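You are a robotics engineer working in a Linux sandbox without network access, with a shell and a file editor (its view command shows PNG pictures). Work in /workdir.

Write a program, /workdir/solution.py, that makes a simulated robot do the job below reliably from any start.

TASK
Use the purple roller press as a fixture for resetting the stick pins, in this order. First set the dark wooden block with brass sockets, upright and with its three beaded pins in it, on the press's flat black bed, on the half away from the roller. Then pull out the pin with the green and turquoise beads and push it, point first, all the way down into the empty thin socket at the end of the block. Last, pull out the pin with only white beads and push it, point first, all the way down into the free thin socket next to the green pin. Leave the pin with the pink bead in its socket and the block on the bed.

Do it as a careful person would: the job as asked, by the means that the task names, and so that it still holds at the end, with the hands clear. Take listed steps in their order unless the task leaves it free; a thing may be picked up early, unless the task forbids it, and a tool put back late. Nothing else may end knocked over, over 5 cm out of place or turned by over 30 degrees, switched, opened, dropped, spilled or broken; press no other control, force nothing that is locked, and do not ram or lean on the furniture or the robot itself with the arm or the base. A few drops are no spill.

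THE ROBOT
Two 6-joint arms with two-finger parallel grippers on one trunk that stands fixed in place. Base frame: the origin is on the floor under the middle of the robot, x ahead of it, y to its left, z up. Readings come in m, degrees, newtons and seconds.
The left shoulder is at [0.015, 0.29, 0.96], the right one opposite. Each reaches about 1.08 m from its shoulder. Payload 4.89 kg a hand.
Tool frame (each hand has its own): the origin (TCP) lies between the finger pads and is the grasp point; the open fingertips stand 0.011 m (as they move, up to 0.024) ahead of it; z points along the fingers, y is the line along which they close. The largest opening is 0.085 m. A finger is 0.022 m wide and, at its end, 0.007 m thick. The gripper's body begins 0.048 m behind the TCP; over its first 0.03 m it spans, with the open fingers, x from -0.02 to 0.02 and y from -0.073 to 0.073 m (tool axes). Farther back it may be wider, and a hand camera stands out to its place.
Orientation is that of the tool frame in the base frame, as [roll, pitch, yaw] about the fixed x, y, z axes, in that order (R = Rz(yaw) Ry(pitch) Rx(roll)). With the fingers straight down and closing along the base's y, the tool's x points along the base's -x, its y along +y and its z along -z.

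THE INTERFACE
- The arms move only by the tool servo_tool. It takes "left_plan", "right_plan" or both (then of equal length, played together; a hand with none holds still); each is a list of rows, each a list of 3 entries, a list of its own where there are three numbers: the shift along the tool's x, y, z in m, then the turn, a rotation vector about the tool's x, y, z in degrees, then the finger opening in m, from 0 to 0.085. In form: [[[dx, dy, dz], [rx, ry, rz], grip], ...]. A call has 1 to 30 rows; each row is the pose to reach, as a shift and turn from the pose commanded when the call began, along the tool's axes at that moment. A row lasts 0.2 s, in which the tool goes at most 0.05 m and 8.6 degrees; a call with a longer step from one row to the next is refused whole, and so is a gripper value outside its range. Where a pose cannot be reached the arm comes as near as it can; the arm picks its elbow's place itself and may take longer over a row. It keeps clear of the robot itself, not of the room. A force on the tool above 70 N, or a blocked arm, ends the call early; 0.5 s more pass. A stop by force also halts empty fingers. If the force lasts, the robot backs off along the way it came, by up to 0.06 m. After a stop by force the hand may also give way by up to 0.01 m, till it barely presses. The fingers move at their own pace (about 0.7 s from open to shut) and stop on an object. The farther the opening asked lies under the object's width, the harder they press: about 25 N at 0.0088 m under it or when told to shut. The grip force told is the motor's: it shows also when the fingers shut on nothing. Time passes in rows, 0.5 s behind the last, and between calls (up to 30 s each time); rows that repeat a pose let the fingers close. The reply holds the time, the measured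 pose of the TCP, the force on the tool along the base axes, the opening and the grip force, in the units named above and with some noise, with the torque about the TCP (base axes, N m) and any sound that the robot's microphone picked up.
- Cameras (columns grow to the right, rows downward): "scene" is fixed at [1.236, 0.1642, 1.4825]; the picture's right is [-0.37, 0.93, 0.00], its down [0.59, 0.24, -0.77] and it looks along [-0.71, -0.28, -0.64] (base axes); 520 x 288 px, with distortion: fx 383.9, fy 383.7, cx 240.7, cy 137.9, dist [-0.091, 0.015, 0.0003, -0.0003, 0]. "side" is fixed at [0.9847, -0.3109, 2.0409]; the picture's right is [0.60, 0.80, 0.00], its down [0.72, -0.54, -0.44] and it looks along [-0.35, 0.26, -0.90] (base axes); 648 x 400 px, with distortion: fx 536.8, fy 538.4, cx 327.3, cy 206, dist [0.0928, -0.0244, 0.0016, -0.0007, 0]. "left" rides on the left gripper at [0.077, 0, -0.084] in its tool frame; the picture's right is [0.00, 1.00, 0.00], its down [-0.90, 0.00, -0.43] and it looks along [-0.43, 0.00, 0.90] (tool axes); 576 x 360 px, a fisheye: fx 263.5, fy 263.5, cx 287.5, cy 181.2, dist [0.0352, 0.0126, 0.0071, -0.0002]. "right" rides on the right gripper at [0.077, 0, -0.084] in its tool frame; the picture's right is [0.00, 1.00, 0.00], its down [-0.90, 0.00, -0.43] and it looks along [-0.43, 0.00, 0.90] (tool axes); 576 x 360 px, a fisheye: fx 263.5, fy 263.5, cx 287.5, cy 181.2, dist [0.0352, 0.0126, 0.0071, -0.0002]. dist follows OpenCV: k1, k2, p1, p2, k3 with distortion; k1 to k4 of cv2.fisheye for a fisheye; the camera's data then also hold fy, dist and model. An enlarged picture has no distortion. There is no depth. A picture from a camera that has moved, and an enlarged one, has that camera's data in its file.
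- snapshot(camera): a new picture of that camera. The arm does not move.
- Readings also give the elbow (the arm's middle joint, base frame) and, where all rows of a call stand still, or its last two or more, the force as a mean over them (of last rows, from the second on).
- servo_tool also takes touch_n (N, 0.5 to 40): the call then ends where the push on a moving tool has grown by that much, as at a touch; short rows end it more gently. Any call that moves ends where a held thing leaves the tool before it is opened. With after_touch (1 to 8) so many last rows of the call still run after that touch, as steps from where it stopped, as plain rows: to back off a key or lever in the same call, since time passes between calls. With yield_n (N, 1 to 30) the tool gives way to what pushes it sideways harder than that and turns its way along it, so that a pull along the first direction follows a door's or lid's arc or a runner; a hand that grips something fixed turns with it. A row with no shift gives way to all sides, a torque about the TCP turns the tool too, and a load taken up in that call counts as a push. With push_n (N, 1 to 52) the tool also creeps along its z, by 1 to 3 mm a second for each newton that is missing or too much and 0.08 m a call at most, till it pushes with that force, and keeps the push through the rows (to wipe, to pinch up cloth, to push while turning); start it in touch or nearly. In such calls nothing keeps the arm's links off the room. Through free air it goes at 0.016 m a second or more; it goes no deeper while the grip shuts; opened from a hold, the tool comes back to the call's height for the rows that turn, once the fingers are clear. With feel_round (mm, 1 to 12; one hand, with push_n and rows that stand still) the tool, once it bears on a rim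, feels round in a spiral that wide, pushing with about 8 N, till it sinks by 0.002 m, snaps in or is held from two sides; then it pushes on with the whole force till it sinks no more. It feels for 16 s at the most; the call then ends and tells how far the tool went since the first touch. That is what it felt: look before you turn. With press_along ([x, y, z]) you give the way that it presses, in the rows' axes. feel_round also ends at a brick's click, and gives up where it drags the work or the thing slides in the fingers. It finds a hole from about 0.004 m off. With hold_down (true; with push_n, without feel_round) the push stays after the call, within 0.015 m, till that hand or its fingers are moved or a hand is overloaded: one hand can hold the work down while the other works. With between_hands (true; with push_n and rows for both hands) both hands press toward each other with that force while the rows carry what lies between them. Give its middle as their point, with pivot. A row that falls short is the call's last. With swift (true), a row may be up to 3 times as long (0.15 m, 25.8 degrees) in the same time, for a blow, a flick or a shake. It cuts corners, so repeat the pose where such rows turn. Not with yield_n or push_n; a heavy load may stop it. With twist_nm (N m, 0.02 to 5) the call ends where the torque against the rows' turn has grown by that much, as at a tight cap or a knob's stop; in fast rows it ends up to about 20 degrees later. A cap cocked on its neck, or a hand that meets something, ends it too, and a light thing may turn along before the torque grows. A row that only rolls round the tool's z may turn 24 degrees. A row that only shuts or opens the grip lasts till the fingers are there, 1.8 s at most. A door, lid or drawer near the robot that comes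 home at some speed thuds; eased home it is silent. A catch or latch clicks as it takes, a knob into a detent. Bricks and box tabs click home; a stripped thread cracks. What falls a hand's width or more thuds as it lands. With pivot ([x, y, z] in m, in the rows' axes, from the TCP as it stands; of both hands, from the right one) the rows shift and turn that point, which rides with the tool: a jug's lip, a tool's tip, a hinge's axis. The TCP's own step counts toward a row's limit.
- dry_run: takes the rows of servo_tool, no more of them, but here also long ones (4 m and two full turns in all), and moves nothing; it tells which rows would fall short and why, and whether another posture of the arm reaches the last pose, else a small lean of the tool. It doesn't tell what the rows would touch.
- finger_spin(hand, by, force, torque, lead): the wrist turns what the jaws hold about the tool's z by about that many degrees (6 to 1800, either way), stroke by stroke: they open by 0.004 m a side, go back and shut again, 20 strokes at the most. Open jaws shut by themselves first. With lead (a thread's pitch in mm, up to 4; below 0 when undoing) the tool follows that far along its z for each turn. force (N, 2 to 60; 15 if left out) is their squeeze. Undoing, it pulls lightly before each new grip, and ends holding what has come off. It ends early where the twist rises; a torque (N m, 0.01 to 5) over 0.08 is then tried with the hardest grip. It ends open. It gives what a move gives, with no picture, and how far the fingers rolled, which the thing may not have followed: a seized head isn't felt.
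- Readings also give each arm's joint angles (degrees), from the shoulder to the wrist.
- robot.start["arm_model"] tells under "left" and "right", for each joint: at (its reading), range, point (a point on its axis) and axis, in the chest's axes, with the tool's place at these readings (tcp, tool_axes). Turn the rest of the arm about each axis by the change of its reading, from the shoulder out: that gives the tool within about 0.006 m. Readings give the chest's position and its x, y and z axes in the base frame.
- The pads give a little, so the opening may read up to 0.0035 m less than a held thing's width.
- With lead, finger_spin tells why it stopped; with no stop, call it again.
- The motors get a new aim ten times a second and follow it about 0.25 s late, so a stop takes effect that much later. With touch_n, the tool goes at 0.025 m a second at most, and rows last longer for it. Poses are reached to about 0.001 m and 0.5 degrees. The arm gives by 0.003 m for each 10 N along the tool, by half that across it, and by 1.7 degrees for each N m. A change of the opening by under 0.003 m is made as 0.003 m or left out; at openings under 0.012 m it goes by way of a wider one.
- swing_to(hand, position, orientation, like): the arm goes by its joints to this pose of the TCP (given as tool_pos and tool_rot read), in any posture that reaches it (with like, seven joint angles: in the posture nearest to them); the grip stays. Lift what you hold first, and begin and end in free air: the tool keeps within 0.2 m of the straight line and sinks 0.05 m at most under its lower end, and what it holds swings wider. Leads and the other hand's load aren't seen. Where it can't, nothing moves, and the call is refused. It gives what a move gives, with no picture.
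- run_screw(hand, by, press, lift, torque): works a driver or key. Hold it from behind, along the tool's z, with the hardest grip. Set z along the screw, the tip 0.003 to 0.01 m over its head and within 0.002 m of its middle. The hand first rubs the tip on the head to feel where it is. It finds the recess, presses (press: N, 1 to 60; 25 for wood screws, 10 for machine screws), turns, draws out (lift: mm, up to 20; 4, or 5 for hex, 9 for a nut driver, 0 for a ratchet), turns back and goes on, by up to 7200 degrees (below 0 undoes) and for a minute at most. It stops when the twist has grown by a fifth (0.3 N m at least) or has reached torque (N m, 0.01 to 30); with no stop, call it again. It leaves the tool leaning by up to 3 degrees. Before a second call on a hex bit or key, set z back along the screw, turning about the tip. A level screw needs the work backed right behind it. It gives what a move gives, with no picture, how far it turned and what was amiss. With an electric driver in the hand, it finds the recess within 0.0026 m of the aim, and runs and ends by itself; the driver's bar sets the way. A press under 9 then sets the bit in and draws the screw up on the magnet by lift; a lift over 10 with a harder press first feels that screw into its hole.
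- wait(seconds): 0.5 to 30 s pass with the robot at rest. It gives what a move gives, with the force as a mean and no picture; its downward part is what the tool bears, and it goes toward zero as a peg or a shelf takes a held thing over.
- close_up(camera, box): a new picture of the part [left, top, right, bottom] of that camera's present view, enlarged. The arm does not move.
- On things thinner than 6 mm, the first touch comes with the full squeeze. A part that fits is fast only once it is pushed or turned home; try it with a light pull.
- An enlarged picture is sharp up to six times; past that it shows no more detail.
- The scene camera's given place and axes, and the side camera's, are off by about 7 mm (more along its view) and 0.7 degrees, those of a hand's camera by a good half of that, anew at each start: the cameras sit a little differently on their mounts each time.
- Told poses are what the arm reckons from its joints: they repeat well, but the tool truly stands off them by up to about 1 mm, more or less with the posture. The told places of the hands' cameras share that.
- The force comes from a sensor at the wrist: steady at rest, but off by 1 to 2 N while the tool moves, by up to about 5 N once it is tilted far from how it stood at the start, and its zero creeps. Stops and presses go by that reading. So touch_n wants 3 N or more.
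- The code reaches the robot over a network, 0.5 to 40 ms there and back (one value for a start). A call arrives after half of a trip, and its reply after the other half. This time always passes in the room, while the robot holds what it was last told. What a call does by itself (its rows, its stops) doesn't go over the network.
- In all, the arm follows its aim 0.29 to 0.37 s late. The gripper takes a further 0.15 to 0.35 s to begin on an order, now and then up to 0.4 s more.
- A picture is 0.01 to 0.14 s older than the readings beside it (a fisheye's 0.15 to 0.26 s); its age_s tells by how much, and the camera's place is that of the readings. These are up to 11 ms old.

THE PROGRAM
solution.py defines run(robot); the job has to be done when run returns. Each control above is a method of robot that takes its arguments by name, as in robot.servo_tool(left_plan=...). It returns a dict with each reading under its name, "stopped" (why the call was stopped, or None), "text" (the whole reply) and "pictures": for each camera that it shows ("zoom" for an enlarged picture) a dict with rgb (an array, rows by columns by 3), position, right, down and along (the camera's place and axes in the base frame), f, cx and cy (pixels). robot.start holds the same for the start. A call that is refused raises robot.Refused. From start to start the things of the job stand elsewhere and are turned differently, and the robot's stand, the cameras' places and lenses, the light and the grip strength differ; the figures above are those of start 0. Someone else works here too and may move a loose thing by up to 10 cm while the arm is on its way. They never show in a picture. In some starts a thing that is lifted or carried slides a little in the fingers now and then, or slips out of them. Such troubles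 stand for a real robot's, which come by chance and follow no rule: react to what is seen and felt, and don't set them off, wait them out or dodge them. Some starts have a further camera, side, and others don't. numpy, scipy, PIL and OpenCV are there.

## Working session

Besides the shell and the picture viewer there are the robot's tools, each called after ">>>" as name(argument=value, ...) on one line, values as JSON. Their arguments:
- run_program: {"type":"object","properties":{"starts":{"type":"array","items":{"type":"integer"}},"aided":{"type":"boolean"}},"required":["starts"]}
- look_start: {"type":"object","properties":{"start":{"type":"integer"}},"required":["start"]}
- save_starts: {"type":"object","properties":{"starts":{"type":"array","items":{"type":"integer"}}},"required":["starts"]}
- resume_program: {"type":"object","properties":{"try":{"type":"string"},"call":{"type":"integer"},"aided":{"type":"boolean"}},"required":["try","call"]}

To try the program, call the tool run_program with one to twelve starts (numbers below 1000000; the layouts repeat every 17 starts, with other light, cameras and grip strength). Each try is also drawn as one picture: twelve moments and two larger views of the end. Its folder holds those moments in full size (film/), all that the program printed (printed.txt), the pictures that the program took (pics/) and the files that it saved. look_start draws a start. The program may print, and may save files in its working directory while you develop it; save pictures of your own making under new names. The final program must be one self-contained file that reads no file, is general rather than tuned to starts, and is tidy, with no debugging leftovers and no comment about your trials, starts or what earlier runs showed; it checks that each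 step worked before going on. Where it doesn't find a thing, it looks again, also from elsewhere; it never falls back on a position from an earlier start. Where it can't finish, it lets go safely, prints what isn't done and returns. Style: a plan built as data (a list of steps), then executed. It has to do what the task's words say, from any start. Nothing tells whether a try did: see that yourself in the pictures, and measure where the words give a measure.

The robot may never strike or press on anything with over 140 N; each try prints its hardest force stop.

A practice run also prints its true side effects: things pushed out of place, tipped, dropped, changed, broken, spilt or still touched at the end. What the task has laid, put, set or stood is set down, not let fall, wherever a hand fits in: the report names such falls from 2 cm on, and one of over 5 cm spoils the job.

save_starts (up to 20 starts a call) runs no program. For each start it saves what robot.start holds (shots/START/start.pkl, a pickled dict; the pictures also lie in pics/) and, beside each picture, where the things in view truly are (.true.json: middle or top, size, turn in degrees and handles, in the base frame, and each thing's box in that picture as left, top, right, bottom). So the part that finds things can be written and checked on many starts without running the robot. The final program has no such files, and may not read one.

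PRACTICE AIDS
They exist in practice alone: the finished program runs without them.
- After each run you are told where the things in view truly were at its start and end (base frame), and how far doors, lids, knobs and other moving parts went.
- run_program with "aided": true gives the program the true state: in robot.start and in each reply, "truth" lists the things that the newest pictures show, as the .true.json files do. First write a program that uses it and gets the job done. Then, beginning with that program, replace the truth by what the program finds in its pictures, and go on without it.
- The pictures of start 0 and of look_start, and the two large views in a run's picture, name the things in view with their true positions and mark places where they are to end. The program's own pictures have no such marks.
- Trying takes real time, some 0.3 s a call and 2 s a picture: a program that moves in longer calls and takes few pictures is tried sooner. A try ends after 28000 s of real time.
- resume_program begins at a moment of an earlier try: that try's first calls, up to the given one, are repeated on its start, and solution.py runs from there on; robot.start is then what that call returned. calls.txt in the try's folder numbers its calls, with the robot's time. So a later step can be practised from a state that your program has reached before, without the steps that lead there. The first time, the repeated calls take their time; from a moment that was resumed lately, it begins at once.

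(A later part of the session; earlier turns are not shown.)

View /workdir/view/m_side0.jpg

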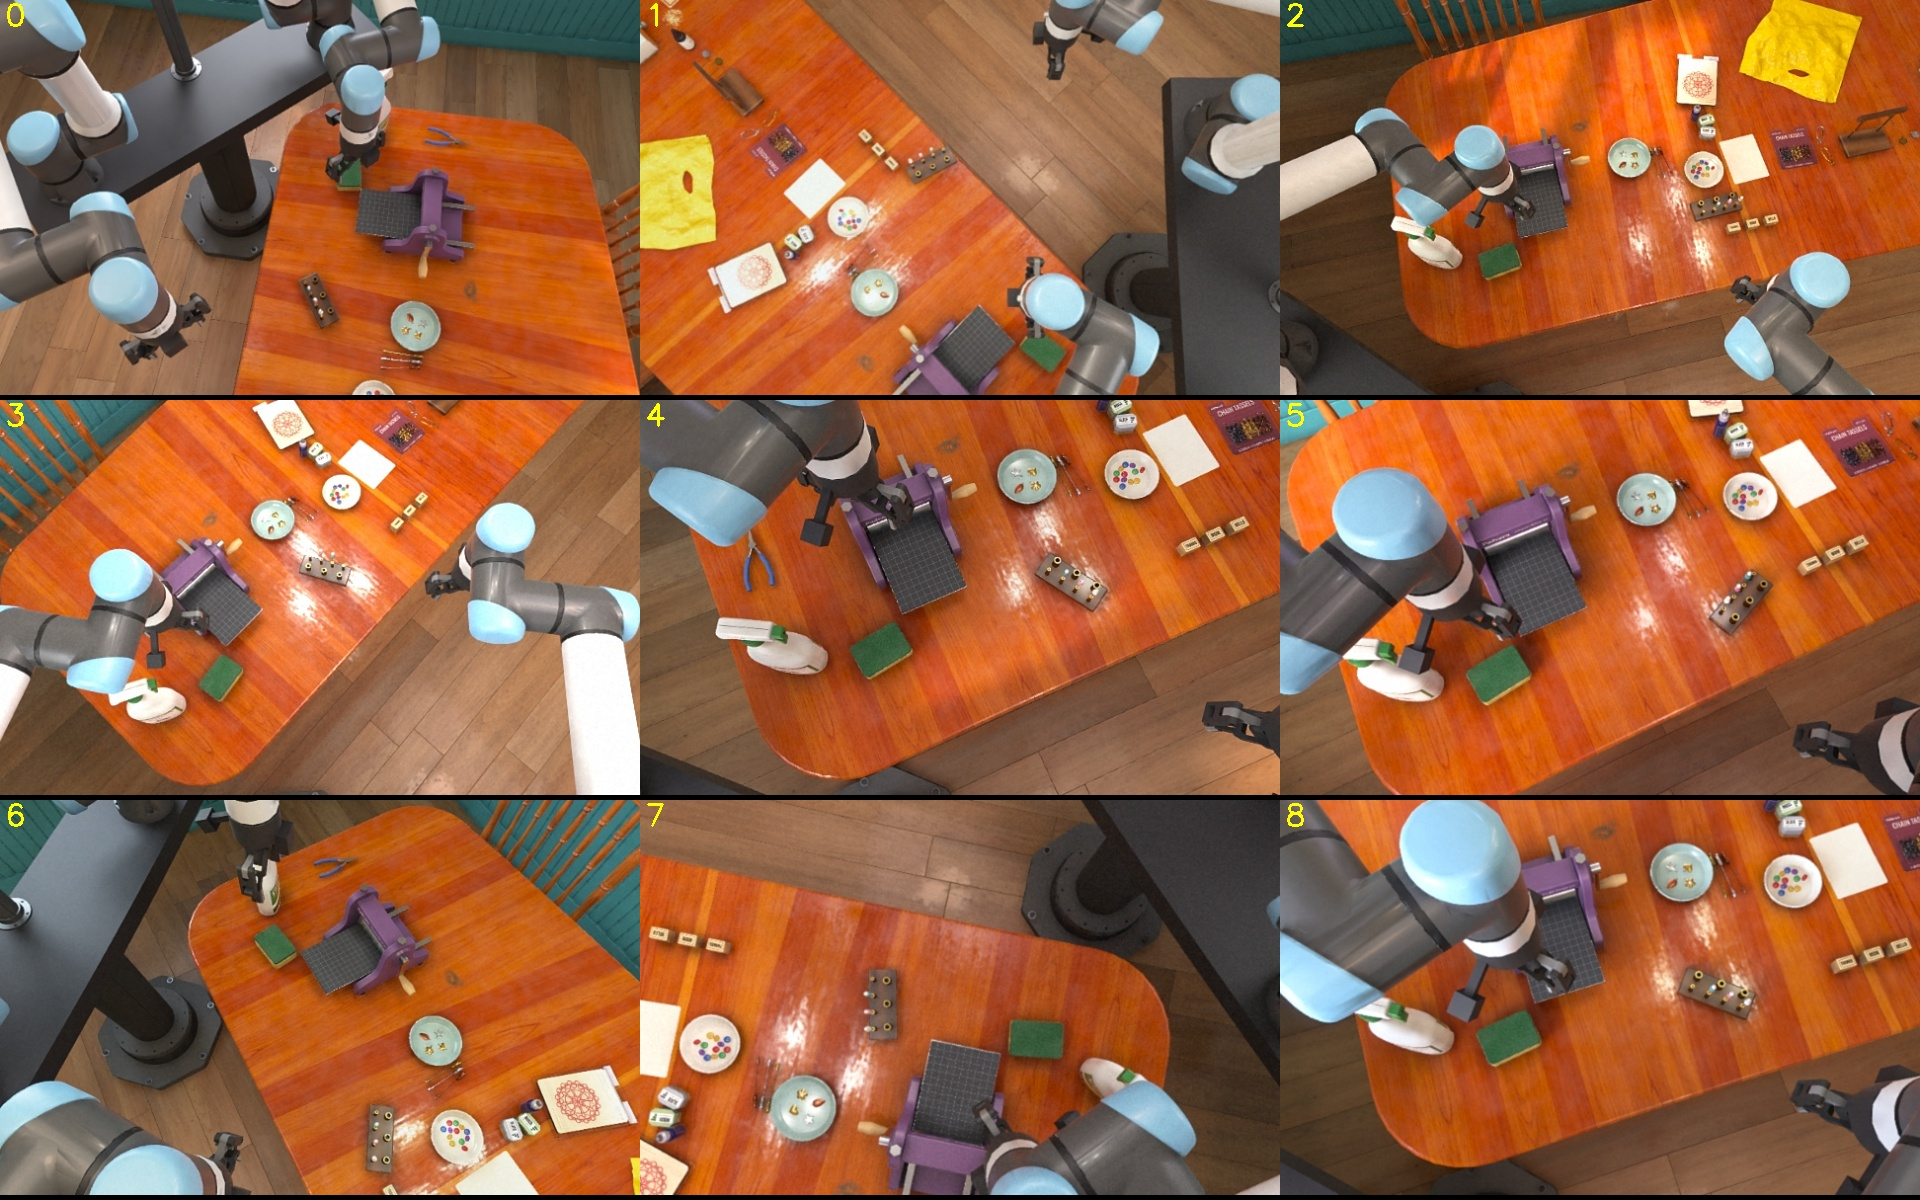

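View /workdir/view/m_right1.jpg

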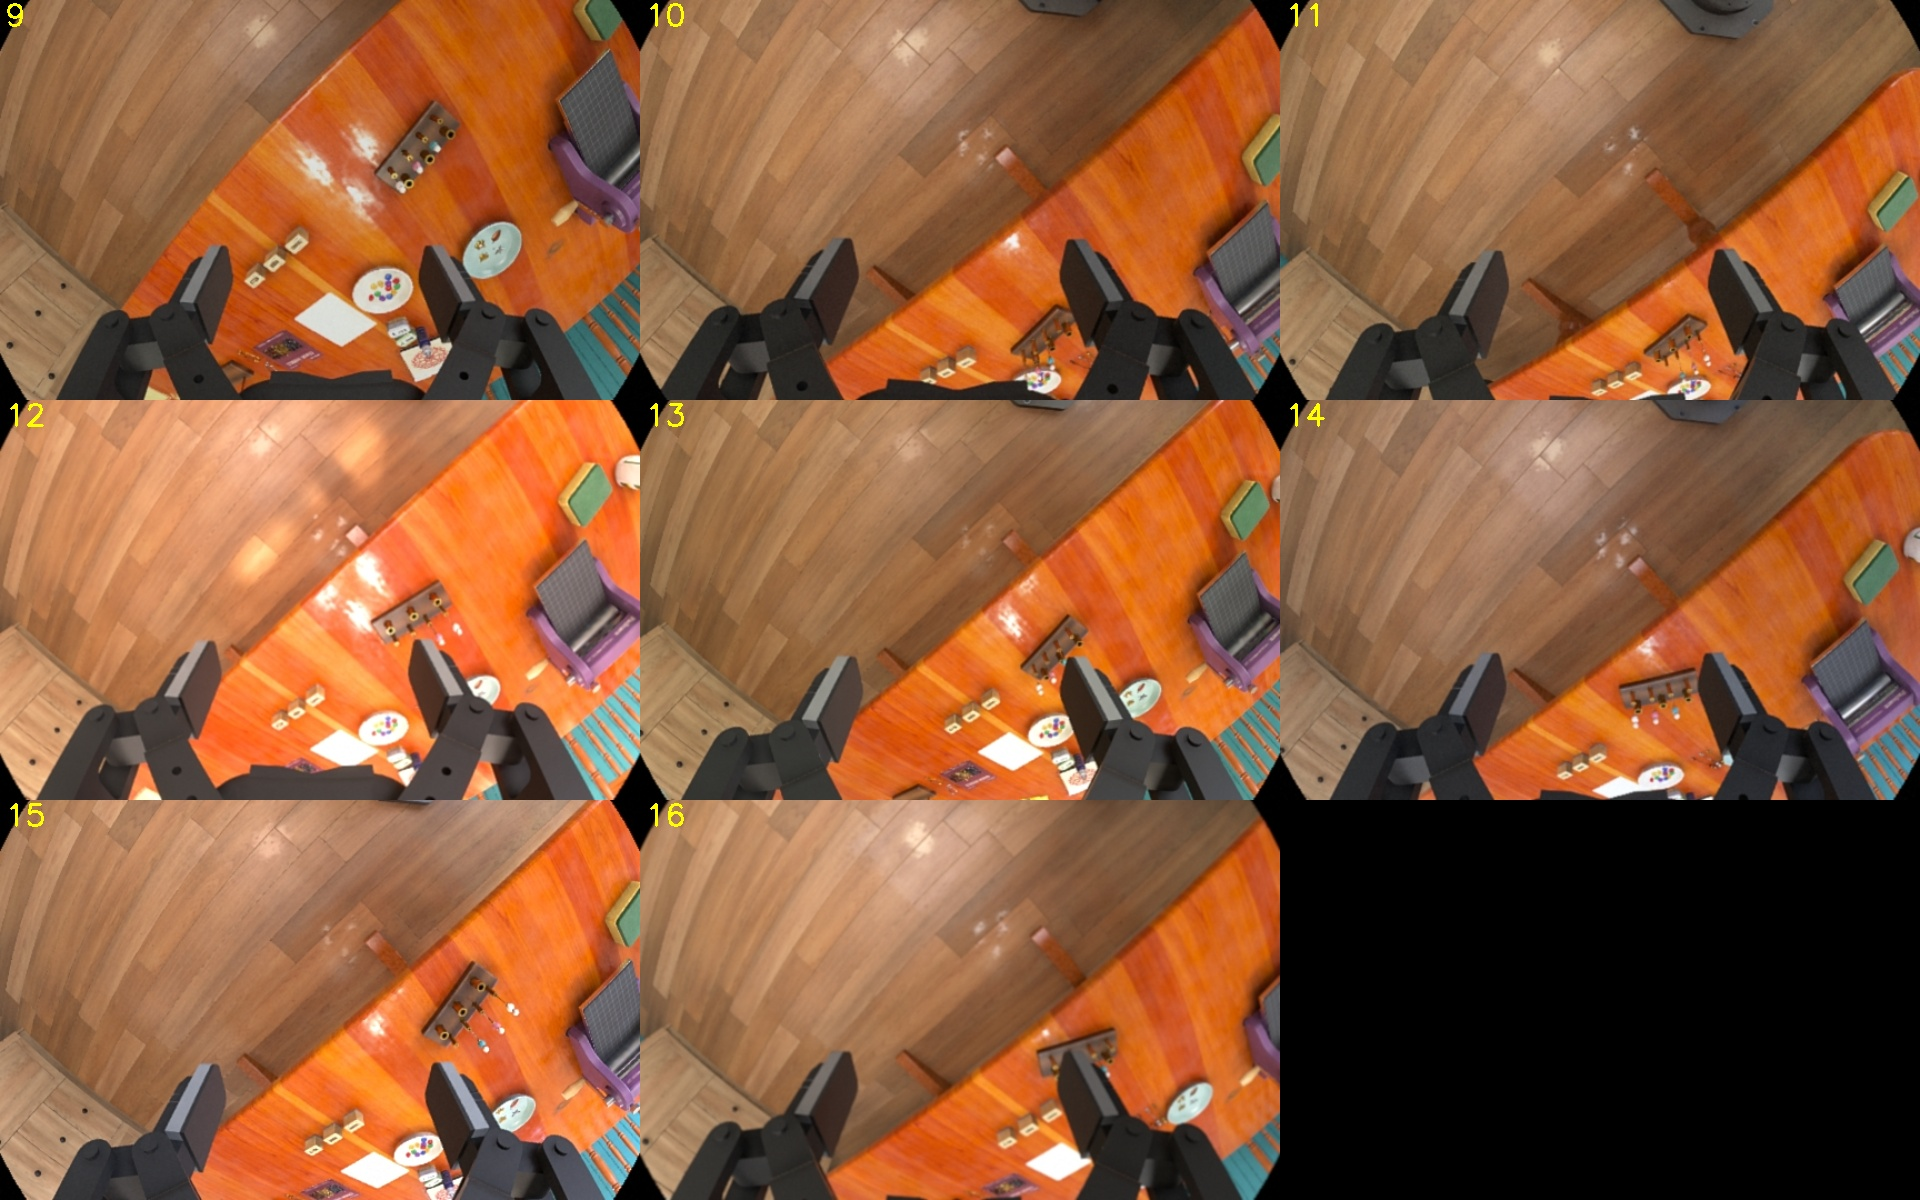

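```bash
cd /workdir; mkdir -p dev; cat > dev/base.py <<'E'
import numpy as np, cv2, pickle, time
from scipy.spatial.transform import Rotation as Rot

def rot_of(rpy): return Rot.from_euler('xyz', rpy, degrees=True).as_matrix()
def down(yaw):
    """fingers down, tool x (camera side) pointing to the given compass angle"""
    a=np.radians(yaw); x=np.array([np.cos(a),np.sin(a),0]); z=np.array([0,0,-1.])
    return np.column_stack([x,np.cross(z,x),z])
def tilt(R,deg,axis='y'):
    return R@Rot.from_euler(axis,deg,degrees=True).as_matrix()
class Hand:
    def __init__(s,robot,name):
        s.robot=robot; s.name=name; s.last=robot.start
        s.p=np.array(robot.start[name+'_tool_pos']); s.R=rot_of(robot.start[name+'_tool_rot']); s.grip=min(0.085,robot.start[name+'_finger_gap'])
    def rd(s,k): return np.array(s.last[s.name+'_'+k])
    def rows(s,p,R,grip,step=0.04,ang=7,extra=0):
        d=s.R.T@(np.array(p)-s.p); rv=Rot.from_matrix(s.R.T@R).as_rotvec(degrees=True)
        n=max(1,int(np.ceil(max(np.linalg.norm(d)/step,np.linalg.norm(rv)/ang))))
        return n,d,rv
    def move(s,p=None,R=None,grip=None,step=0.04,ang=7,hold=0,**kw):
        p=s.p if p is None else np.array(p,float); R=s.R if R is None else R
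        if grip is not None: s.grip=grip
        while True:
            n,d,rv=s.rows(p,R,grip,step,ang)
            m=min(n,30-hold)
            rows=[[list(map(float,d*i/n)),list(map(float,rv*i/n)),float(s.grip)] for i in range(1,m+1)]
            rows+=[rows[-1]]*hold
            s.last=s.robot.servo_tool(**{s.name+'_plan':rows},**kw)
            if s.last['stopped']:
                print('STOP',s.last['stopped'])
                s.p=s.rd('tool_pos'); s.R=rot_of(s.rd('tool_rot')); return s.last
            s.p=s.p+s.R@(d*m/n); s.R=s.R@Rot.from_rotvec(rv*m/n,degrees=True).as_matrix()
            if m==n: return s.last
def save(name,obj):
    pickle.dump(obj,open(name+'.pkl','wb'))
E
cat > dev/e1.py <<'E'
def run(robot):
    T=robot.start['truth']
    print(T)
    st=[t for t in T if t['name']=='stick pin stand'][0]
    c=np.array(st['centre']); yaw=st['yaw']
    H=Hand(robot,'right')
    out=[]
    def shot(box=None):
        r=robot.snapshot(camera='right'); out.append(r); print(r['text'])
        if box:
            r=robot.close_up(camera='right',box=box); out.append(r); print(r['text']); print({k:(v.shape if k=='rgb' else v) for k,v in r['pictures']['zoom'].items()})
    r=H.move([c[0],c[1],0.95],down(180)); print(r['text'], r.keys(), r['pictures'].keys())
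    shot([188,80,388,280])
    r=H.move([c[0]+0.02,c[1],0.89],down(180))
    shot([188,80,388,280])
    r=H.move([c[0],c[1]+0.01,0.89],down(260))
    shot([188,80,388,280])
    shot([238,130,338,230])
    r=H.move([c[0],c[1]-0.06,0.87],tilt(down(260),-30),grip=0.0,hold=5)
    shot([188,80,388,280])
    save('out',out)
E
cat dev/base.py dev/e1.py > solution.py
```

```text
(no output)
```

>>> run_program(starts=[0], aided=true)

```text
start 0: the program ran to its end; ended at 10 s after 14 calls; force stops 0; side effects: none; picture: runs/002_start0/film.png
truly, at the start (base frame, m): stick pin stand middle [0.691, -0.097, 0.78], turned 169.0 degrees; bed of the roller press top [0.628, 0.172, 0.812], turned -45.0 degrees; beaded stick pin middle [0.673, -0.109, 0.812], turned 170.0 degrees; narrow socket of the pin stand top [0.644, -0.102, 0.774], turned 169.0 degrees; beaded stick pin middle [0.732, -0.12, 0.812], turned 169.0 degrees; narrow socket of the pin stand top [0.674, -0.108, 0.774], turned 169.0 degrees; spray bottle trigger middle [0.405, 0.276, 0.985], turned to -0.0 degrees (shut 0.0, open 20.0); press bed middle [0.637, 0.181, 0.806], slid to 0.0 (shut 0.0, open 0.165); sprung roller yoke middle [0.695, 0.239, 0.853], slid to -0.0 (shut 0.0, open 0.009); sponge middle [0.46, 0.177, 0.776]; press roller middle [0.695, 0.239, 0.832], turned to -0.0 degrees (shut 0.0, open 360.0); roller press middle [0.696, 0.237, 0.843], turned -45.0 degrees; press crank middle [0.779, 0.155, 0.833], turned to 0.0 degrees (shut 0.0, open 360.0); spray bottle middle [0.396, 0.311, 0.895], turned 105.0 degrees; beaded stick pin middle [0.703, -0.115, 0.812], turned 170.0 degrees; rubber stamp middle [0.849, -0.283, 0.774], turned -45.0 degrees
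truly, at the end (base frame, m): stick pin stand middle [0.691, -0.097, 0.78], turned 169.0 degrees; bed of the roller press top [0.628, 0.172, 0.812], turned -45.0 degrees; beaded stick pin middle [0.673, -0.109, 0.812], turned 170.0 degrees; narrow socket of the pin stand top [0.644, -0.102, 0.774], turned 169.0 degrees; beaded stick pin middle [0.732, -0.12, 0.812], turned 169.0 degrees; narrow socket of the pin stand top [0.674, -0.108, 0.774], turned 169.0 degrees; beaded stick pin middle [0.703, -0.115, 0.812], turned 170.0 degrees; spray bottle trigger middle [0.405, 0.276, 0.985], turned to -0.0 degrees (shut 0.0, open 20.0); rubber stamp middle [0.849, -0.283, 0.774], turned -45.0 degrees; press bed middle [0.637, 0.181, 0.806], slid to 0.0 (shut 0.0, open 0.165); sprung roller yoke middle [0.695, 0.239, 0.853], slid to -0.0 (shut 0.0, open 0.009); pin clutch middle [0.891, -0.057, 0.763], turned -42.0 degrees; sponge middle [0.46, 0.177, 0.776]; pin clutch middle [0.906, -0.072, 0.763], turned -36.0 degrees; press roller middle [0.695, 0.239, 0.832], turned to -0.0 degrees (shut 0.0, open 360.0); glass bead middle [0.929, -0.134, 0.768], turned -45.0 degrees
truly, parts that move: spray bottle trigger turns from 0 (shut) to 20 (open) degrees: -0 at the start, -0 to -0 on the way, -0 at the end; press bed slides from 0 (shut) to 165 (open) mm: 0 at the start, 0 to 0 on the way, 0 at the end; sprung roller yoke slides from 0 (shut) to 9 (open) mm: -0 at the start, -0 to -0 on the way, -0 at the end; press roller turns from 0 (shut) to 360 (open) degrees: -0 at the start, -0 to -0 on the way, -0 at the end; press crank turns from 0 (shut) to 360 (open) degrees: 0 at the start, 0 to 0 on the way, 0 at the end
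right_tool_pos: [0.6907, -0.0968, 0.95]
right_tool_rot: [-179.9, 0.0, 180.0]
right_contact_force: [0.2, -0.6, 0.1]
right_moment: [0.06, 0.02, 0.0]
right_finger_gap: 0.0851
right_gripper_force: 0.0
right_joint angles: [16.3, 32.1, 0.0, 76.9, 109.0, 90.1, 16.3]
right_elbow: [0.275, -0.35, 1.32]
right joints allow a turn about the tool's z of: [150.0, -190.0]
chest position: [-0.0001, 0.0002, 0.96]
chest axes: [[1.0, 0.0001, 0.0], [-0.0001, 1.0, 0.0001], [0.0, -0.0001, 1.0]] dict_keys(['stopped', 'text', 'time_s', 'left_tool_pos', 'left_tool_rot', 'left_contact_force', 'left_moment', 'left_finger_gap', 'left_gripper_force', 'left_joint angles', 'left_elbow', 'right_tool_pos', 'right_tool_rot', 'right_contact_force', 'right_moment', 'right_finger_gap', 'right_gripper_force', 'right_joint angles', 'right_elbow', "right joints allow a turn about the tool's z of", 'chest position', 'chest axes', 'truth', 'pictures']) dict_keys([])
taken
2.63 times; it has an f, cx and cy of its own
{'position': array([ 0.6136, -0.0964,  1.0346]), 'right': array([-8.e-04,  1.e+00,  8.e-04]), 'down': array([9.029e-01, 4.000e-04, 4.299e-01]), 'along': array([ 0.4299,  0.001 , -0.9029]), 'f': 693.0, 'cx': 286.4, 'cy': 291.5, 'age_s': 0.183, 'rgb': (576, 576, 3)}
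taken
2.63 times; it has an f, cx and cy of its own
{'position': array([ 0.6338, -0.0967,  0.9744]), 'right': array([-1.1e-03,  1.0e+00,  8.0e-04]), 'down': array([9.033e-01, 6.000e-04, 4.291e-01]), 'along': array([ 0.4291,  0.0012, -0.9033]), 'f': 693.0, 'cx': 286.4, 'cy': 291.5, 'age_s': 0.172, 'rgb': (576, 576, 3)}
taken
2.63 times; it has an f, cx and cy of its own
{'position': array([ 0.6775, -0.1627,  0.9741]), 'right': array([-0.9856,  0.1695,  0.001 ]), 'down': array([0.1532, 0.8887, 0.4321]), 'along': array([ 0.0723,  0.426 , -0.9018]), 'f': 693.0, 'cx': 286.4, 'cy': 291.5, 'age_s': 0.172, 'rgb': (576, 576, 3)}
taken
5.64 times; it has an f, cx and cy of its own
{'position': array([ 0.6775, -0.1627,  0.9741]), 'right': array([-0.9855,  0.1698,  0.001 ]), 'down': array([0.1536, 0.8886, 0.4321]), 'along': array([ 0.0725,  0.426 , -0.9018]), 'f': 1485.0, 'cx': 285.1, 'cy': 294.8, 'age_s': 0.186, 'rgb': (576, 576, 3)}
taken
2.63 times; it has an f, cx and cy of its own
{'position': array([ 0.6718, -0.2636,  0.9049]), 'right': array([-0.9855,  0.1701, -0.0035]), 'down': array([0.0934, 0.5575, 0.8249]), 'along': array([ 0.1423,  0.8126, -0.5653]), 'f': 693.0, 'cx': 286.4, 'cy': 291.5, 'age_s': 0.201, 'rgb': (576, 576, 3)}
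```

```bash
cd /workdir; ls -R runs/002_start0; cat runs/002_start0/calls.txt; head -c 2500 runs/002_start0/printed.txt; cat > dev/mont.py <<'E'
import sys,cv2,numpy as np
out=sys.argv[1]; cols=int(sys.argv[2]); fs=sys.argv[3:]
ims=[cv2.imread(f) for f in fs]
W=max(i.shape[1] for i in ims);H=max(i.shape[0] for i in ims)
rows=(len(ims)+cols-1)//cols
M=np.zeros((rows*H,cols*W,3),np.uint8)
for i,(f,im) in enumerate(zip(fs,ims)):
    im=im.copy();cv2.putText(im,f.split('/')[-1][:-4],(5,15),0,0.5,(0,255,255),1)
    M[(i//cols)*H:(i//cols)*H+im.shape[0],(i%cols)*W:(i%cols)*W+im.shape[1]]=im
cv2.imwrite(out,M)
E
python3 dev/mont.py view/a.jpg 3 runs/002_start0/pics/*zoom.png $(ls runs/002_start0/pics/*right.png | tail -1)
```

```text
runs/002_start0:
calls.txt
film
film.png
out.pkl
pics
printed.txt
solution.py

runs/002_start0/film:
00_0s.png
01_0s.png
02_0s.png
03_7s.png
04_7s.png
05_7s.png
06_7s.png
07_7s.png
08_7s.png
09_10s.png
10_10s.png
11_10s.png

runs/002_start0/pics:
000_left.json
000_left.png
000_right.json
000_right.png
000_scene.json
000_scene.png
000_side.json
000_side.png
002_right.json
002_right.png
003_zoom.json
003_zoom.png
005_right.json
005_right.png
006_zoom.json
006_zoom.png
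009_right.json
009_right.png
010_zoom.json
010_zoom.png
011_right.json
011_right.png
012_zoom.json
012_zoom.png
014_right.json
014_right.png
015_zoom.json
015_zoom.png
1 2.7 s servo_tool
2 2.7 s snapshot
3 2.8 s close_up
4 3.9 s servo_tool
5 3.9 s snapshot
6 3.9 s close_up
7 7.0 s servo_tool
8 7.0 s snapshot
9 7.1 s close_up
10 7.1 s snapshot
11 7.2 s close_up
12 9.9 s servo_tool
13 9.9 s snapshot
14 9.9 s close_up
[{'name': 'stick pin stand', 'centre': [0.691, -0.097, 0.78], 'size': [0.13, 0.052, 0.04], 'yaw': 169.0, 'tilt': 0, 'foot_top_z': [0.76, 0.8]}, {'name': 'bed of the roller press', 'top': [0.628, 0.172, 0.812], 'size': [0.12, 0.15], 'yaw': -45.0}, {'name': 'beaded stick pin', 'centre': [0.673, -0.109, 0.812], 'size': [0.009, 0.009, 0.077], 'yaw': 170.0, 'tilt': 3, 'foot_top_z': [0.774, 0.851]}, {'name': 'narrow socket of the pin stand', 'top': [0.644, -0.102, 0.774], 'size': [0.004, 0.004], 'yaw': 169.0}, {'name': 'beaded stick pin', 'centre': [0.732, -0.12, 0.812], 'size': [0.009, 0.009, 0.077], 'yaw': 169.0, 'tilt': 3, 'foot_top_z': [0.774, 0.851]}, {'name': 'narrow socket of the pin stand', 'top': [0.674, -0.108, 0.774], 'size': [0.004, 0.004], 'yaw': 169.0}, {'name': 'spray bottle trigger', 'centre': [0.405, 0.276, 0.985], 'handles': [[0.407, 0.269, 0.98]], 'moves': 'turns', 'axis': [0.97, 0.26, 0.0], 'pivot': [0.404, 0.28, 1.008], 'now': -0.0, 'shut_open': [0.0, 20.0]}, {'name': 'press bed', 'centre': [0.637, 0.181, 0.806], 'moves': 'slides', 'axis': [0.71, 0.71, 0.0], 'now': 0.0, 'shut_open': [0.0, 0.165]}, {'name': 'sprung roller yoke', 'centre': [0.695, 0.239, 0.853], 'moves': 'slides', 'axis': [0.0, 0.0, 1.0], 'now': -0.0, 'shut_open': [0.0, 0.009]}, {'name': 'sponge', 'centre': [0.46, 0.177, 0.776], 'corners': [[0.513, 0.174, 0.763], [0.442, 0.228, 0.763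], [0.406, 0.18, 0.777], [0.477, 0.126, 0.789]], 'top_z': 0.792}, {'name': 'press roller', 'centre': [0.695, 0.239, 0.832], 'moves': 'turns', 'axis': [0.71, -0.71, 0.0], 'pivot': [0.695, 0.239, 0.832], 'now': -0.0, 'shut_open': [0.0, 360.0]}, {'name': 'roller press', 'centre': [0.696, 0.237, 0.843], 'size': [0.178, 0.25, 0.166], 'yaw': -45.0, 'tilt': 0, 'foot_top_z': [0.76, 0.926]}, {'name': 'press crank', 'centre': [0.779, 0.155, 0.833], 'handles': [[0.79, 0.144, 0.812]], 'moves': 'turns', 'axis': [-0.71, 0.71, 0.0], 'pivot': [0.766, 0.168, 0.878], 'now': 0.0, 'shut_open': [0.0, 360.0]}, {'name': 'spray bottle', 'centre': [0.396, 0.311, 0.895], 'size': [0.111, 0.058, 0.27], 'yaw': 105.0, 'tilt': 0, 'foot_top_z': [0.76, 1.03]}, {'name': 'beaded stick pin', 'centre': [0.703, -0.115, 0.812], 'size': [0.009, 0.009, 0.077], 'yaw': 170.0, 'tilt': 2, 'foot_top_z': [0.774, 0.851]}, {'name': 'rubber stamp', 'centre': [0.849, -0.283, 0.774], 'size': [0.03, 0.02, 0.029], 'yaw': -45.0, 'tilt': 0, 'foot_top_z': [0.76, 0.789]}]
time_s: 2.7
left_tool_pos: [0.5499, 0.1085, 1.0041]
left_tool_rot: [180.0, 0.0, -180
```

View /workdir/view/a.jpg

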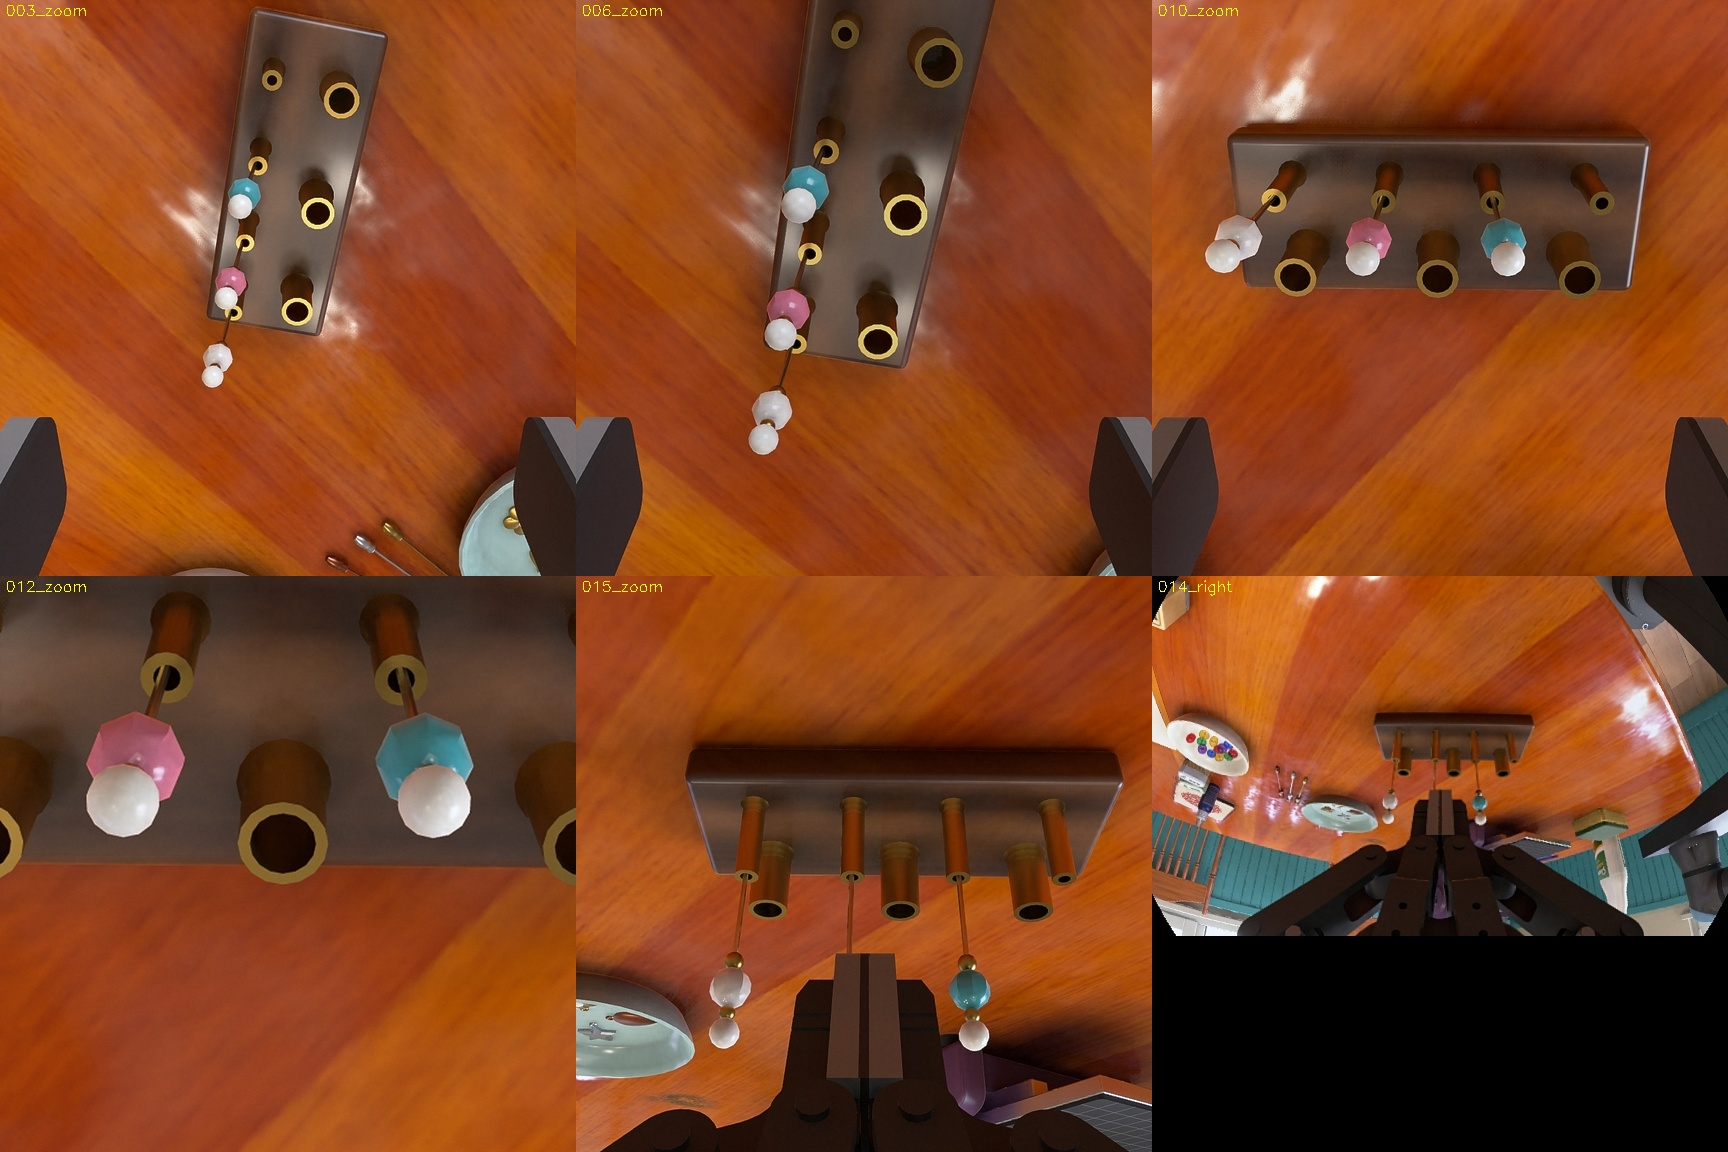

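```bash
cd /workdir; cat > dev/g1.py <<'E'
import pickle,cv2,numpy as np
from scipy.optimize import least_squares
from scipy.spatial.transform import Rotation as Rot
out=pickle.load(open('runs/002_start0/out.pkl','rb'))
Z=[r['pictures']['zoom'] for r in out if 'zoom' in r['pictures']]
# thin 0..3 (white..empty), wide 0..2 (white end .. empty end), pearls, beads
obs={0:{'t0':(234,313),'t1':(245,242.5),'t2':(258,165.5),'t3':(272,80),'w0':(297,311.5),'w1':(317.5,213),'w2':(341.5,100),'p0':(212.5,376),'p1':(226,298),'p2':(240,206)},
1:{'t1':(810-576,253.5),'t2':(826.5-576,151.5),'t3':(845-576,33.5),'w0':(877.5-576,341),'w1':(905.5-576,214.5),'w2':(938.5-576,62.5),'p0':(763-576,439),'p1':(780.5-576,334),'p2':(799-576,205)},
2:{'t0':(1274-1152,200),'t1':(1383-1152,201),'t2':(1492.5-1152,202),'t3':(1602-1152,203),'w0':(1295-1152,276),'w1':(1437.5-1152,278),'w2':(1580-1152,279),'p0':(1222.5-1152,255.5),'p1':(1362-1152,258),'p2':(1508.5-1152,258.5)},
3:{'t1':(167,678-576),'t2':(401,679-576),'w1':(283,842-576),'p1':(123,799-576),'p2':(434,801-576)},
4:{'t0':(746-576,877-576),'t1':(852-576,877.5-576),'t2':(958-576,878-576),'t3':(1064.5-576,879-576),'w0':(768-576,909-576),'w1':(900.5-576,910.5-576),'w2':(1033-576,911.5-576),'p0':(724-576,1033-576),'p2':(974-576,1035-576)}}
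names=sorted({k for o in obs.values() for k in o})
def proj(p,X,m):
    R=np.array([p['right'],p['down'],p['along']])
    q=Rot.from_rotvec(m[3:]).as_matrix().T@(R@(X-p['position'])-m[:3])
    return np.array([p['f']*q[0]/q[2]+p['cx'],p['f']*q[1]/q[2]+p['cy']])
def res(x):
    m=x[:6];P=dict(zip(names,x[6:].reshape(-1,3)))
    r=[proj(Z[i],P[k],m)-uv for i,o in obs.items() for k,uv in o.items()]
    return np.concatenate(r+[m[:3]/0.004,m[3:]/0.007])
x0=np.r_[np.zeros(6),np.tile([0.69,-0.1,0.8],len(names))]
s=least_squares(res,x0);print(s.x[:3]*1000,np.degrees(s.x[3:6]),np.std(s.fun))
P=dict(zip(names,s.x[6:].reshape(-1,3)))
u=P['t3']-P['t0'];u[2]=0;u/=np.linalg.norm(u);v=np.cross([0,0,1],u);o=(P['t0']+P['t3'])/2-0.014*v
print(o,np.degrees(np.arctan2(u[1],u[0])))
for k in names: print(k,np.round([1000*(P[k]-o)@u,1000*(P[k]-o)@v,1000*P[k][2]],2))
im=Z[4]['rgb'][160:490,90:560,::-1];cv2.imwrite('view/a.png',cv2.resize(im,None,fx=3,fy=3,interpolation=cv2.INTER_CUBIC))
for i,k in [(3,'t1'),(3,'w1'),(3,'p1'),(4,'p2'),(4,'t2')]:
    print(i,k,'mm/px',1000*(P[k]-Z[i]['position'])@Z[i]['along']/Z[i]['f'])
for z in np.arange(0.77,0.852,0.004):
    X=P['t2']+(P['p2']-P['t2'])*(z-P['t2'][2])/(P['p2'][2]-P['t2'][2]); print(round(z,3),np.round((proj(Z[4],X,s.x[:6])-[90,160])*3))
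E
python3 dev/g1.py
```

```text
[-0.98157291 -2.41731908 -5.61544365] [ 0.1709509  -0.01952565 -0.18666075] 0.5197955937225153
[ 0.69013671 -0.09612508  0.79910128] 169.88904813482634
p0 [-44.28  17.31 845.65]
p1 [-15.54  16.9  845.54]
p2 [ 14.57  17.05 845.66]
t0 [-44.2   14.   799.22]
t1 [-14.75  13.9  798.93]
t2 [ 14.69  13.96 798.87]
t3 [ 44.2   14.   798.99]
w0 [-41.2  -10.51 794.69]
w1 [ 4.0000e-02 -1.0510e+01  7.9483e+02]
w2 [ 41.28 -10.51 794.81]
3 t1 mm/px 0.12201166584100519
3 w1 mm/px 0.13163586440258626
3 p1 mm/px 0.09283530979993317
4 p2 mm/px 0.22822048885430044
4 t2 mm/px 0.27007656322369433
0.77 [854. 199.]
0.774 [857. 228.]
0.778 [860. 258.]
0.782 [863. 289.]
0.786 [866. 320.]
0.79 [869. 352.]
0.794 [872. 385.]
0.798 [875. 418.]
0.802 [879. 453.]
0.806 [882. 488.]
0.81 [886. 525.]
0.814 [889. 562.]
0.818 [893. 601.]
0.822 [897. 640.]
0.826 [901. 681.]
0.83 [905. 722.]
0.834 [909. 765.]
0.838 [913. 810.]
0.842 [918. 855.]
0.846 [922. 902.]
0.85 [927. 951.]
```

View /workdir/view/a.png

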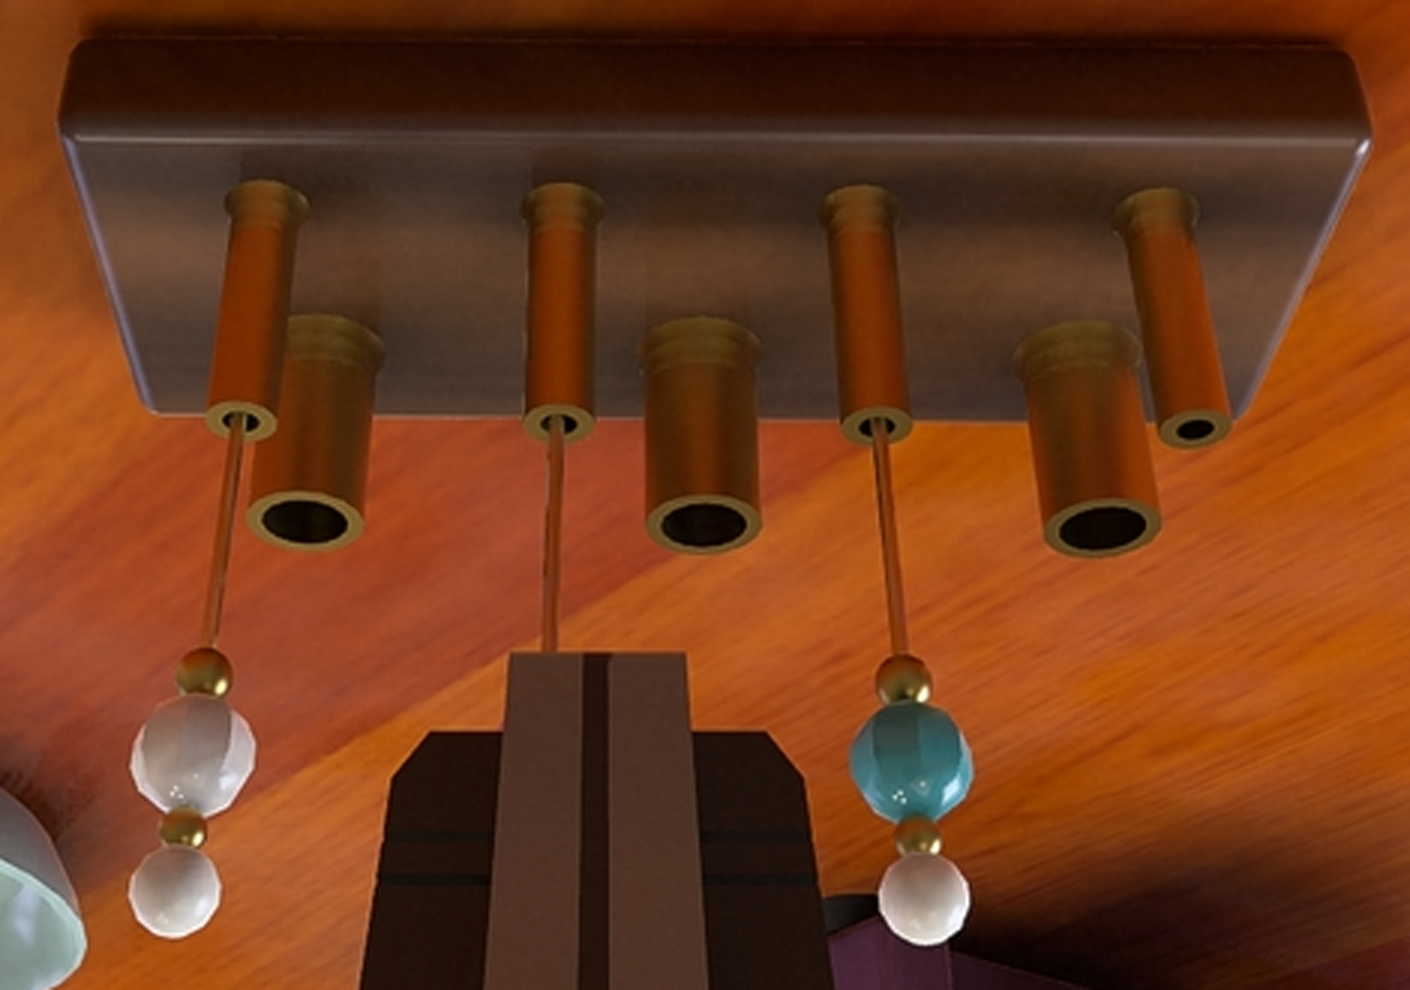

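```bash
cd /workdir; cat > dev/base.py <<'E'
import numpy as np, cv2, pickle, time
from scipy.spatial.transform import Rotation as Rot
UP=np.array([0,0,1.])
def turn(v): return Rot.from_rotvec(v,degrees=True).as_matrix()
def rotvec(R): return Rot.from_matrix(R).as_rotvec(degrees=True)
def heading(a): return np.array([np.cos(np.radians(a)),np.sin(np.radians(a)),0])
def wrap(a): return (a+180)%360-180
def down(yaw,lean=0):
    return turn([0,0,yaw])@np.diag([1.,-1,-1])@turn([0,lean,0])
def split(R):
    ax=np.cross(-UP,R[:,2]); s=np.linalg.norm(ax)
    sw=ax/max(s,1e-9)*np.degrees(np.arctan2(s,-R[2,2]))
    F=turn(-sw)@R
    return np.degrees(np.arctan2(F[1,0],F[0,0])),F.T@sw
class Hand:
    def __init__(s,robot,name):
        s.robot=robot; s.name=name; s.last=robot.start
        s.grip=min(0.085,robot.start[name+'_finger_gap'])
        s.base=np.array(robot.start['arm_model'][name]['point'][0])
    def rd(s,k): return np.array(s.last[s.name+'_'+k])
    @property
    def p(s): return s.rd('tool_pos')
    @property
    def R(s): return Rot.from_euler('xyz',s.rd('tool_rot'),degrees=True).as_matrix()
    def unwrap(s,p,yaw):
        d=p-s.base; mid=180+np.degrees(np.arctan2(d[1],d[0])+np.sign(s.base[1])*np.arcsin(0.134/np.hypot(d[0],d[1])))
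        return mid+wrap(yaw-mid)
    def move(s,p=None,R=None,grip=None,step=0.04,ang=7,hold=2,**kw):
        p=s.p if p is None else np.array(p,float); R=s.R if R is None else R
        if grip is not None: s.grip=grip
        while True:
            p0,R0=s.p,s.R
            y0,t0=split(R0);y1,t1=split(R); y0=s.unwrap(p0,y0);y1=s.unwrap(p,y1)
            n=max(1,int(np.ceil(max(np.linalg.norm(p-p0)/step,np.hypot(y1-y0,np.linalg.norm(t1-t0))/ang))))
            m=min(n,30-hold)
            rows=[[(R0.T@(p-p0)*i/n).tolist(),rotvec(R0.T@down(y0+(y1-y0)*i/n)@turn(t0+(t1-t0)*i/n)).tolist(),float(s.grip)] for i in range(1,m+1)]
            if abs(y1-y0)*m/n>160: m=m//2; rows=rows[:m]
            rows+=[rows[-1]]*hold
            s.last=s.robot.servo_tool(**{s.name+'_plan':rows},**kw)
            extra=[l for l in s.last['text'].split('\n') if not l.startswith(('left','right','chest','time'))]
            print(s.last['time_s'],s.name,s.p,s.rd('tool_rot'),'F',s.rd('contact_force'),'M',s.rd('moment'),'gap',s.rd('finger_gap'),s.rd('gripper_force'),s.last['stopped'] or '',extra or '')
            if s.last['stopped'] or m==n: return s.last
    def zoom(s,X,half):
        r=s.R.T@(np.array(X)-s.p)-[0.077,0,-0.084]
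        q=np.array([[0,1,0],[-0.903,0,-0.43],[-0.43,0,0.903]])@r
        th=np.arctan2(np.hypot(q[0],q[1]),q[2]);td=th*(1+0.0352*th**2+0.0126*th**4)
        c=np.array([287.5,181.2])+263.5*td*q[:2]/np.hypot(q[0],q[1])
        h=max(48,263.5*np.arctan(half/np.linalg.norm(q)))
        c=np.clip(c,[h,h],[576-h,360-h])
        return s.robot.close_up(camera=s.name,box=[int(c[0]-h),int(c[1]-h),int(c[0]+h),int(c[1]+h)])
E
cat > dev/e2.py <<'E'
def show(r,tag):
    print('##',tag,[(t['name'][:6],t['centre'],t['yaw'],t['tilt']) for t in r['truth'] if t['name'] in('stick pin stand','beaded stick pin')])
def get(r,n): return [t for t in r['truth'] if t['name']==n]
def run(robot):
    H=Hand(robot,'right');L=Hand(robot,'left')
    bed=get(robot.start,'bed of the roller press')[0]
    goal=np.array(bed['top'])+0.036*heading(225)
    L.move([L.p[0],L.p[1],1.12]); L.move([goal[0],goal[1]+0.32,1.12],down(100,-25))
    st=get(robot.start,'stick pin stand')[0]
    for k in range(3):
        c=np.array(st['centre'])-0.02*UP; yaw=st['yaw']
        g=c+0.040*heading(yaw)+0.021*UP
        R=down(yaw,20) if abs(wrap(yaw-180))<130 else down(yaw+180,-20)
        H.move(g+0.12*UP,R,grip=0.07)
        r=H.zoom(c,0.12); show(r,'above'); s2=get(r,'stick pin stand')[0]
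        if np.linalg.norm(np.array(s2['centre'])-st['centre'])<0.002: break
        st=s2
    H.move(g+0.03*UP); H.move(g,step=0.005,touch_n=6)
    H.move(grip=0.0,hold=3); show(H.zoom(c,0.08),'gripped')
    H.move(H.p+0.07*UP,step=0.015); show(H.zoom(c+0.07*UP,0.08),'lifted')
    T=turn([0,0,-45-yaw]); g2=goal+T@(g-c)
    H.move(g2+0.02*UP,T@R,step=0.02,ang=6); show(L.zoom(goal,0.12),'over bed')
    H.move(g2-0.004*UP,step=0.002,touch_n=4,hold=0)
    H.move(grip=0.07,hold=3); H.move(H.p+0.12*UP)
    tgt=goal+0.06*UP+0.02*heading(-45)
    RL=down(100,-25); cam=tgt+0.24*heading(100)+0.18*UP
    L.move(cam-RL@[0.077,0,-0.084],RL)
    r=L.zoom(goal,0.1); show(r,'placed')
    for a,b in [(0.015,0.045),(-0.045,0.015)]:
        st=get(r,'stick pin stand')[0]; c=np.array(st['centre'])-0.02*UP; u=heading(st['yaw']); v=heading(st['yaw']+90)
        A=c+a*u+0.014*v;B=c+b*u+0.014*v
        H.move(A+0.13*UP,down(190),grip=0.022)
        H.move(A+0.088*UP,step=0.01)
        H.zoom(A+0.06*UP,0.035)
        H.move(grip=0.0,hold=4); show(L.zoom(A+0.06*UP,0.05),'pin gripped')
        H.move(H.p+0.034*UP,step=0.005); 
        H.move(H.p+0.06*UP*(a<0),step=0.01)
        H.move(H.p+B-A,step=0.01)
        H.move(B+0.122*UP,step=0.01)
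        show(L.zoom(B+0.07*UP,0.05),'pin over');H.zoom(B+0.075*UP,0.035)
        H.move(B+0.085*UP,step=0.002,touch_n=3,hold=0)
        show(L.zoom(B+0.07*UP,0.05),'pin in')
        H.move(grip=0.022,hold=3);H.move(B+0.14*UP,step=0.01)
        r=L.zoom(goal+0.04*UP,0.1); show(r,'done')
E
cat dev/base.py dev/e2.py > solution.py
```

```text
(no output)
```

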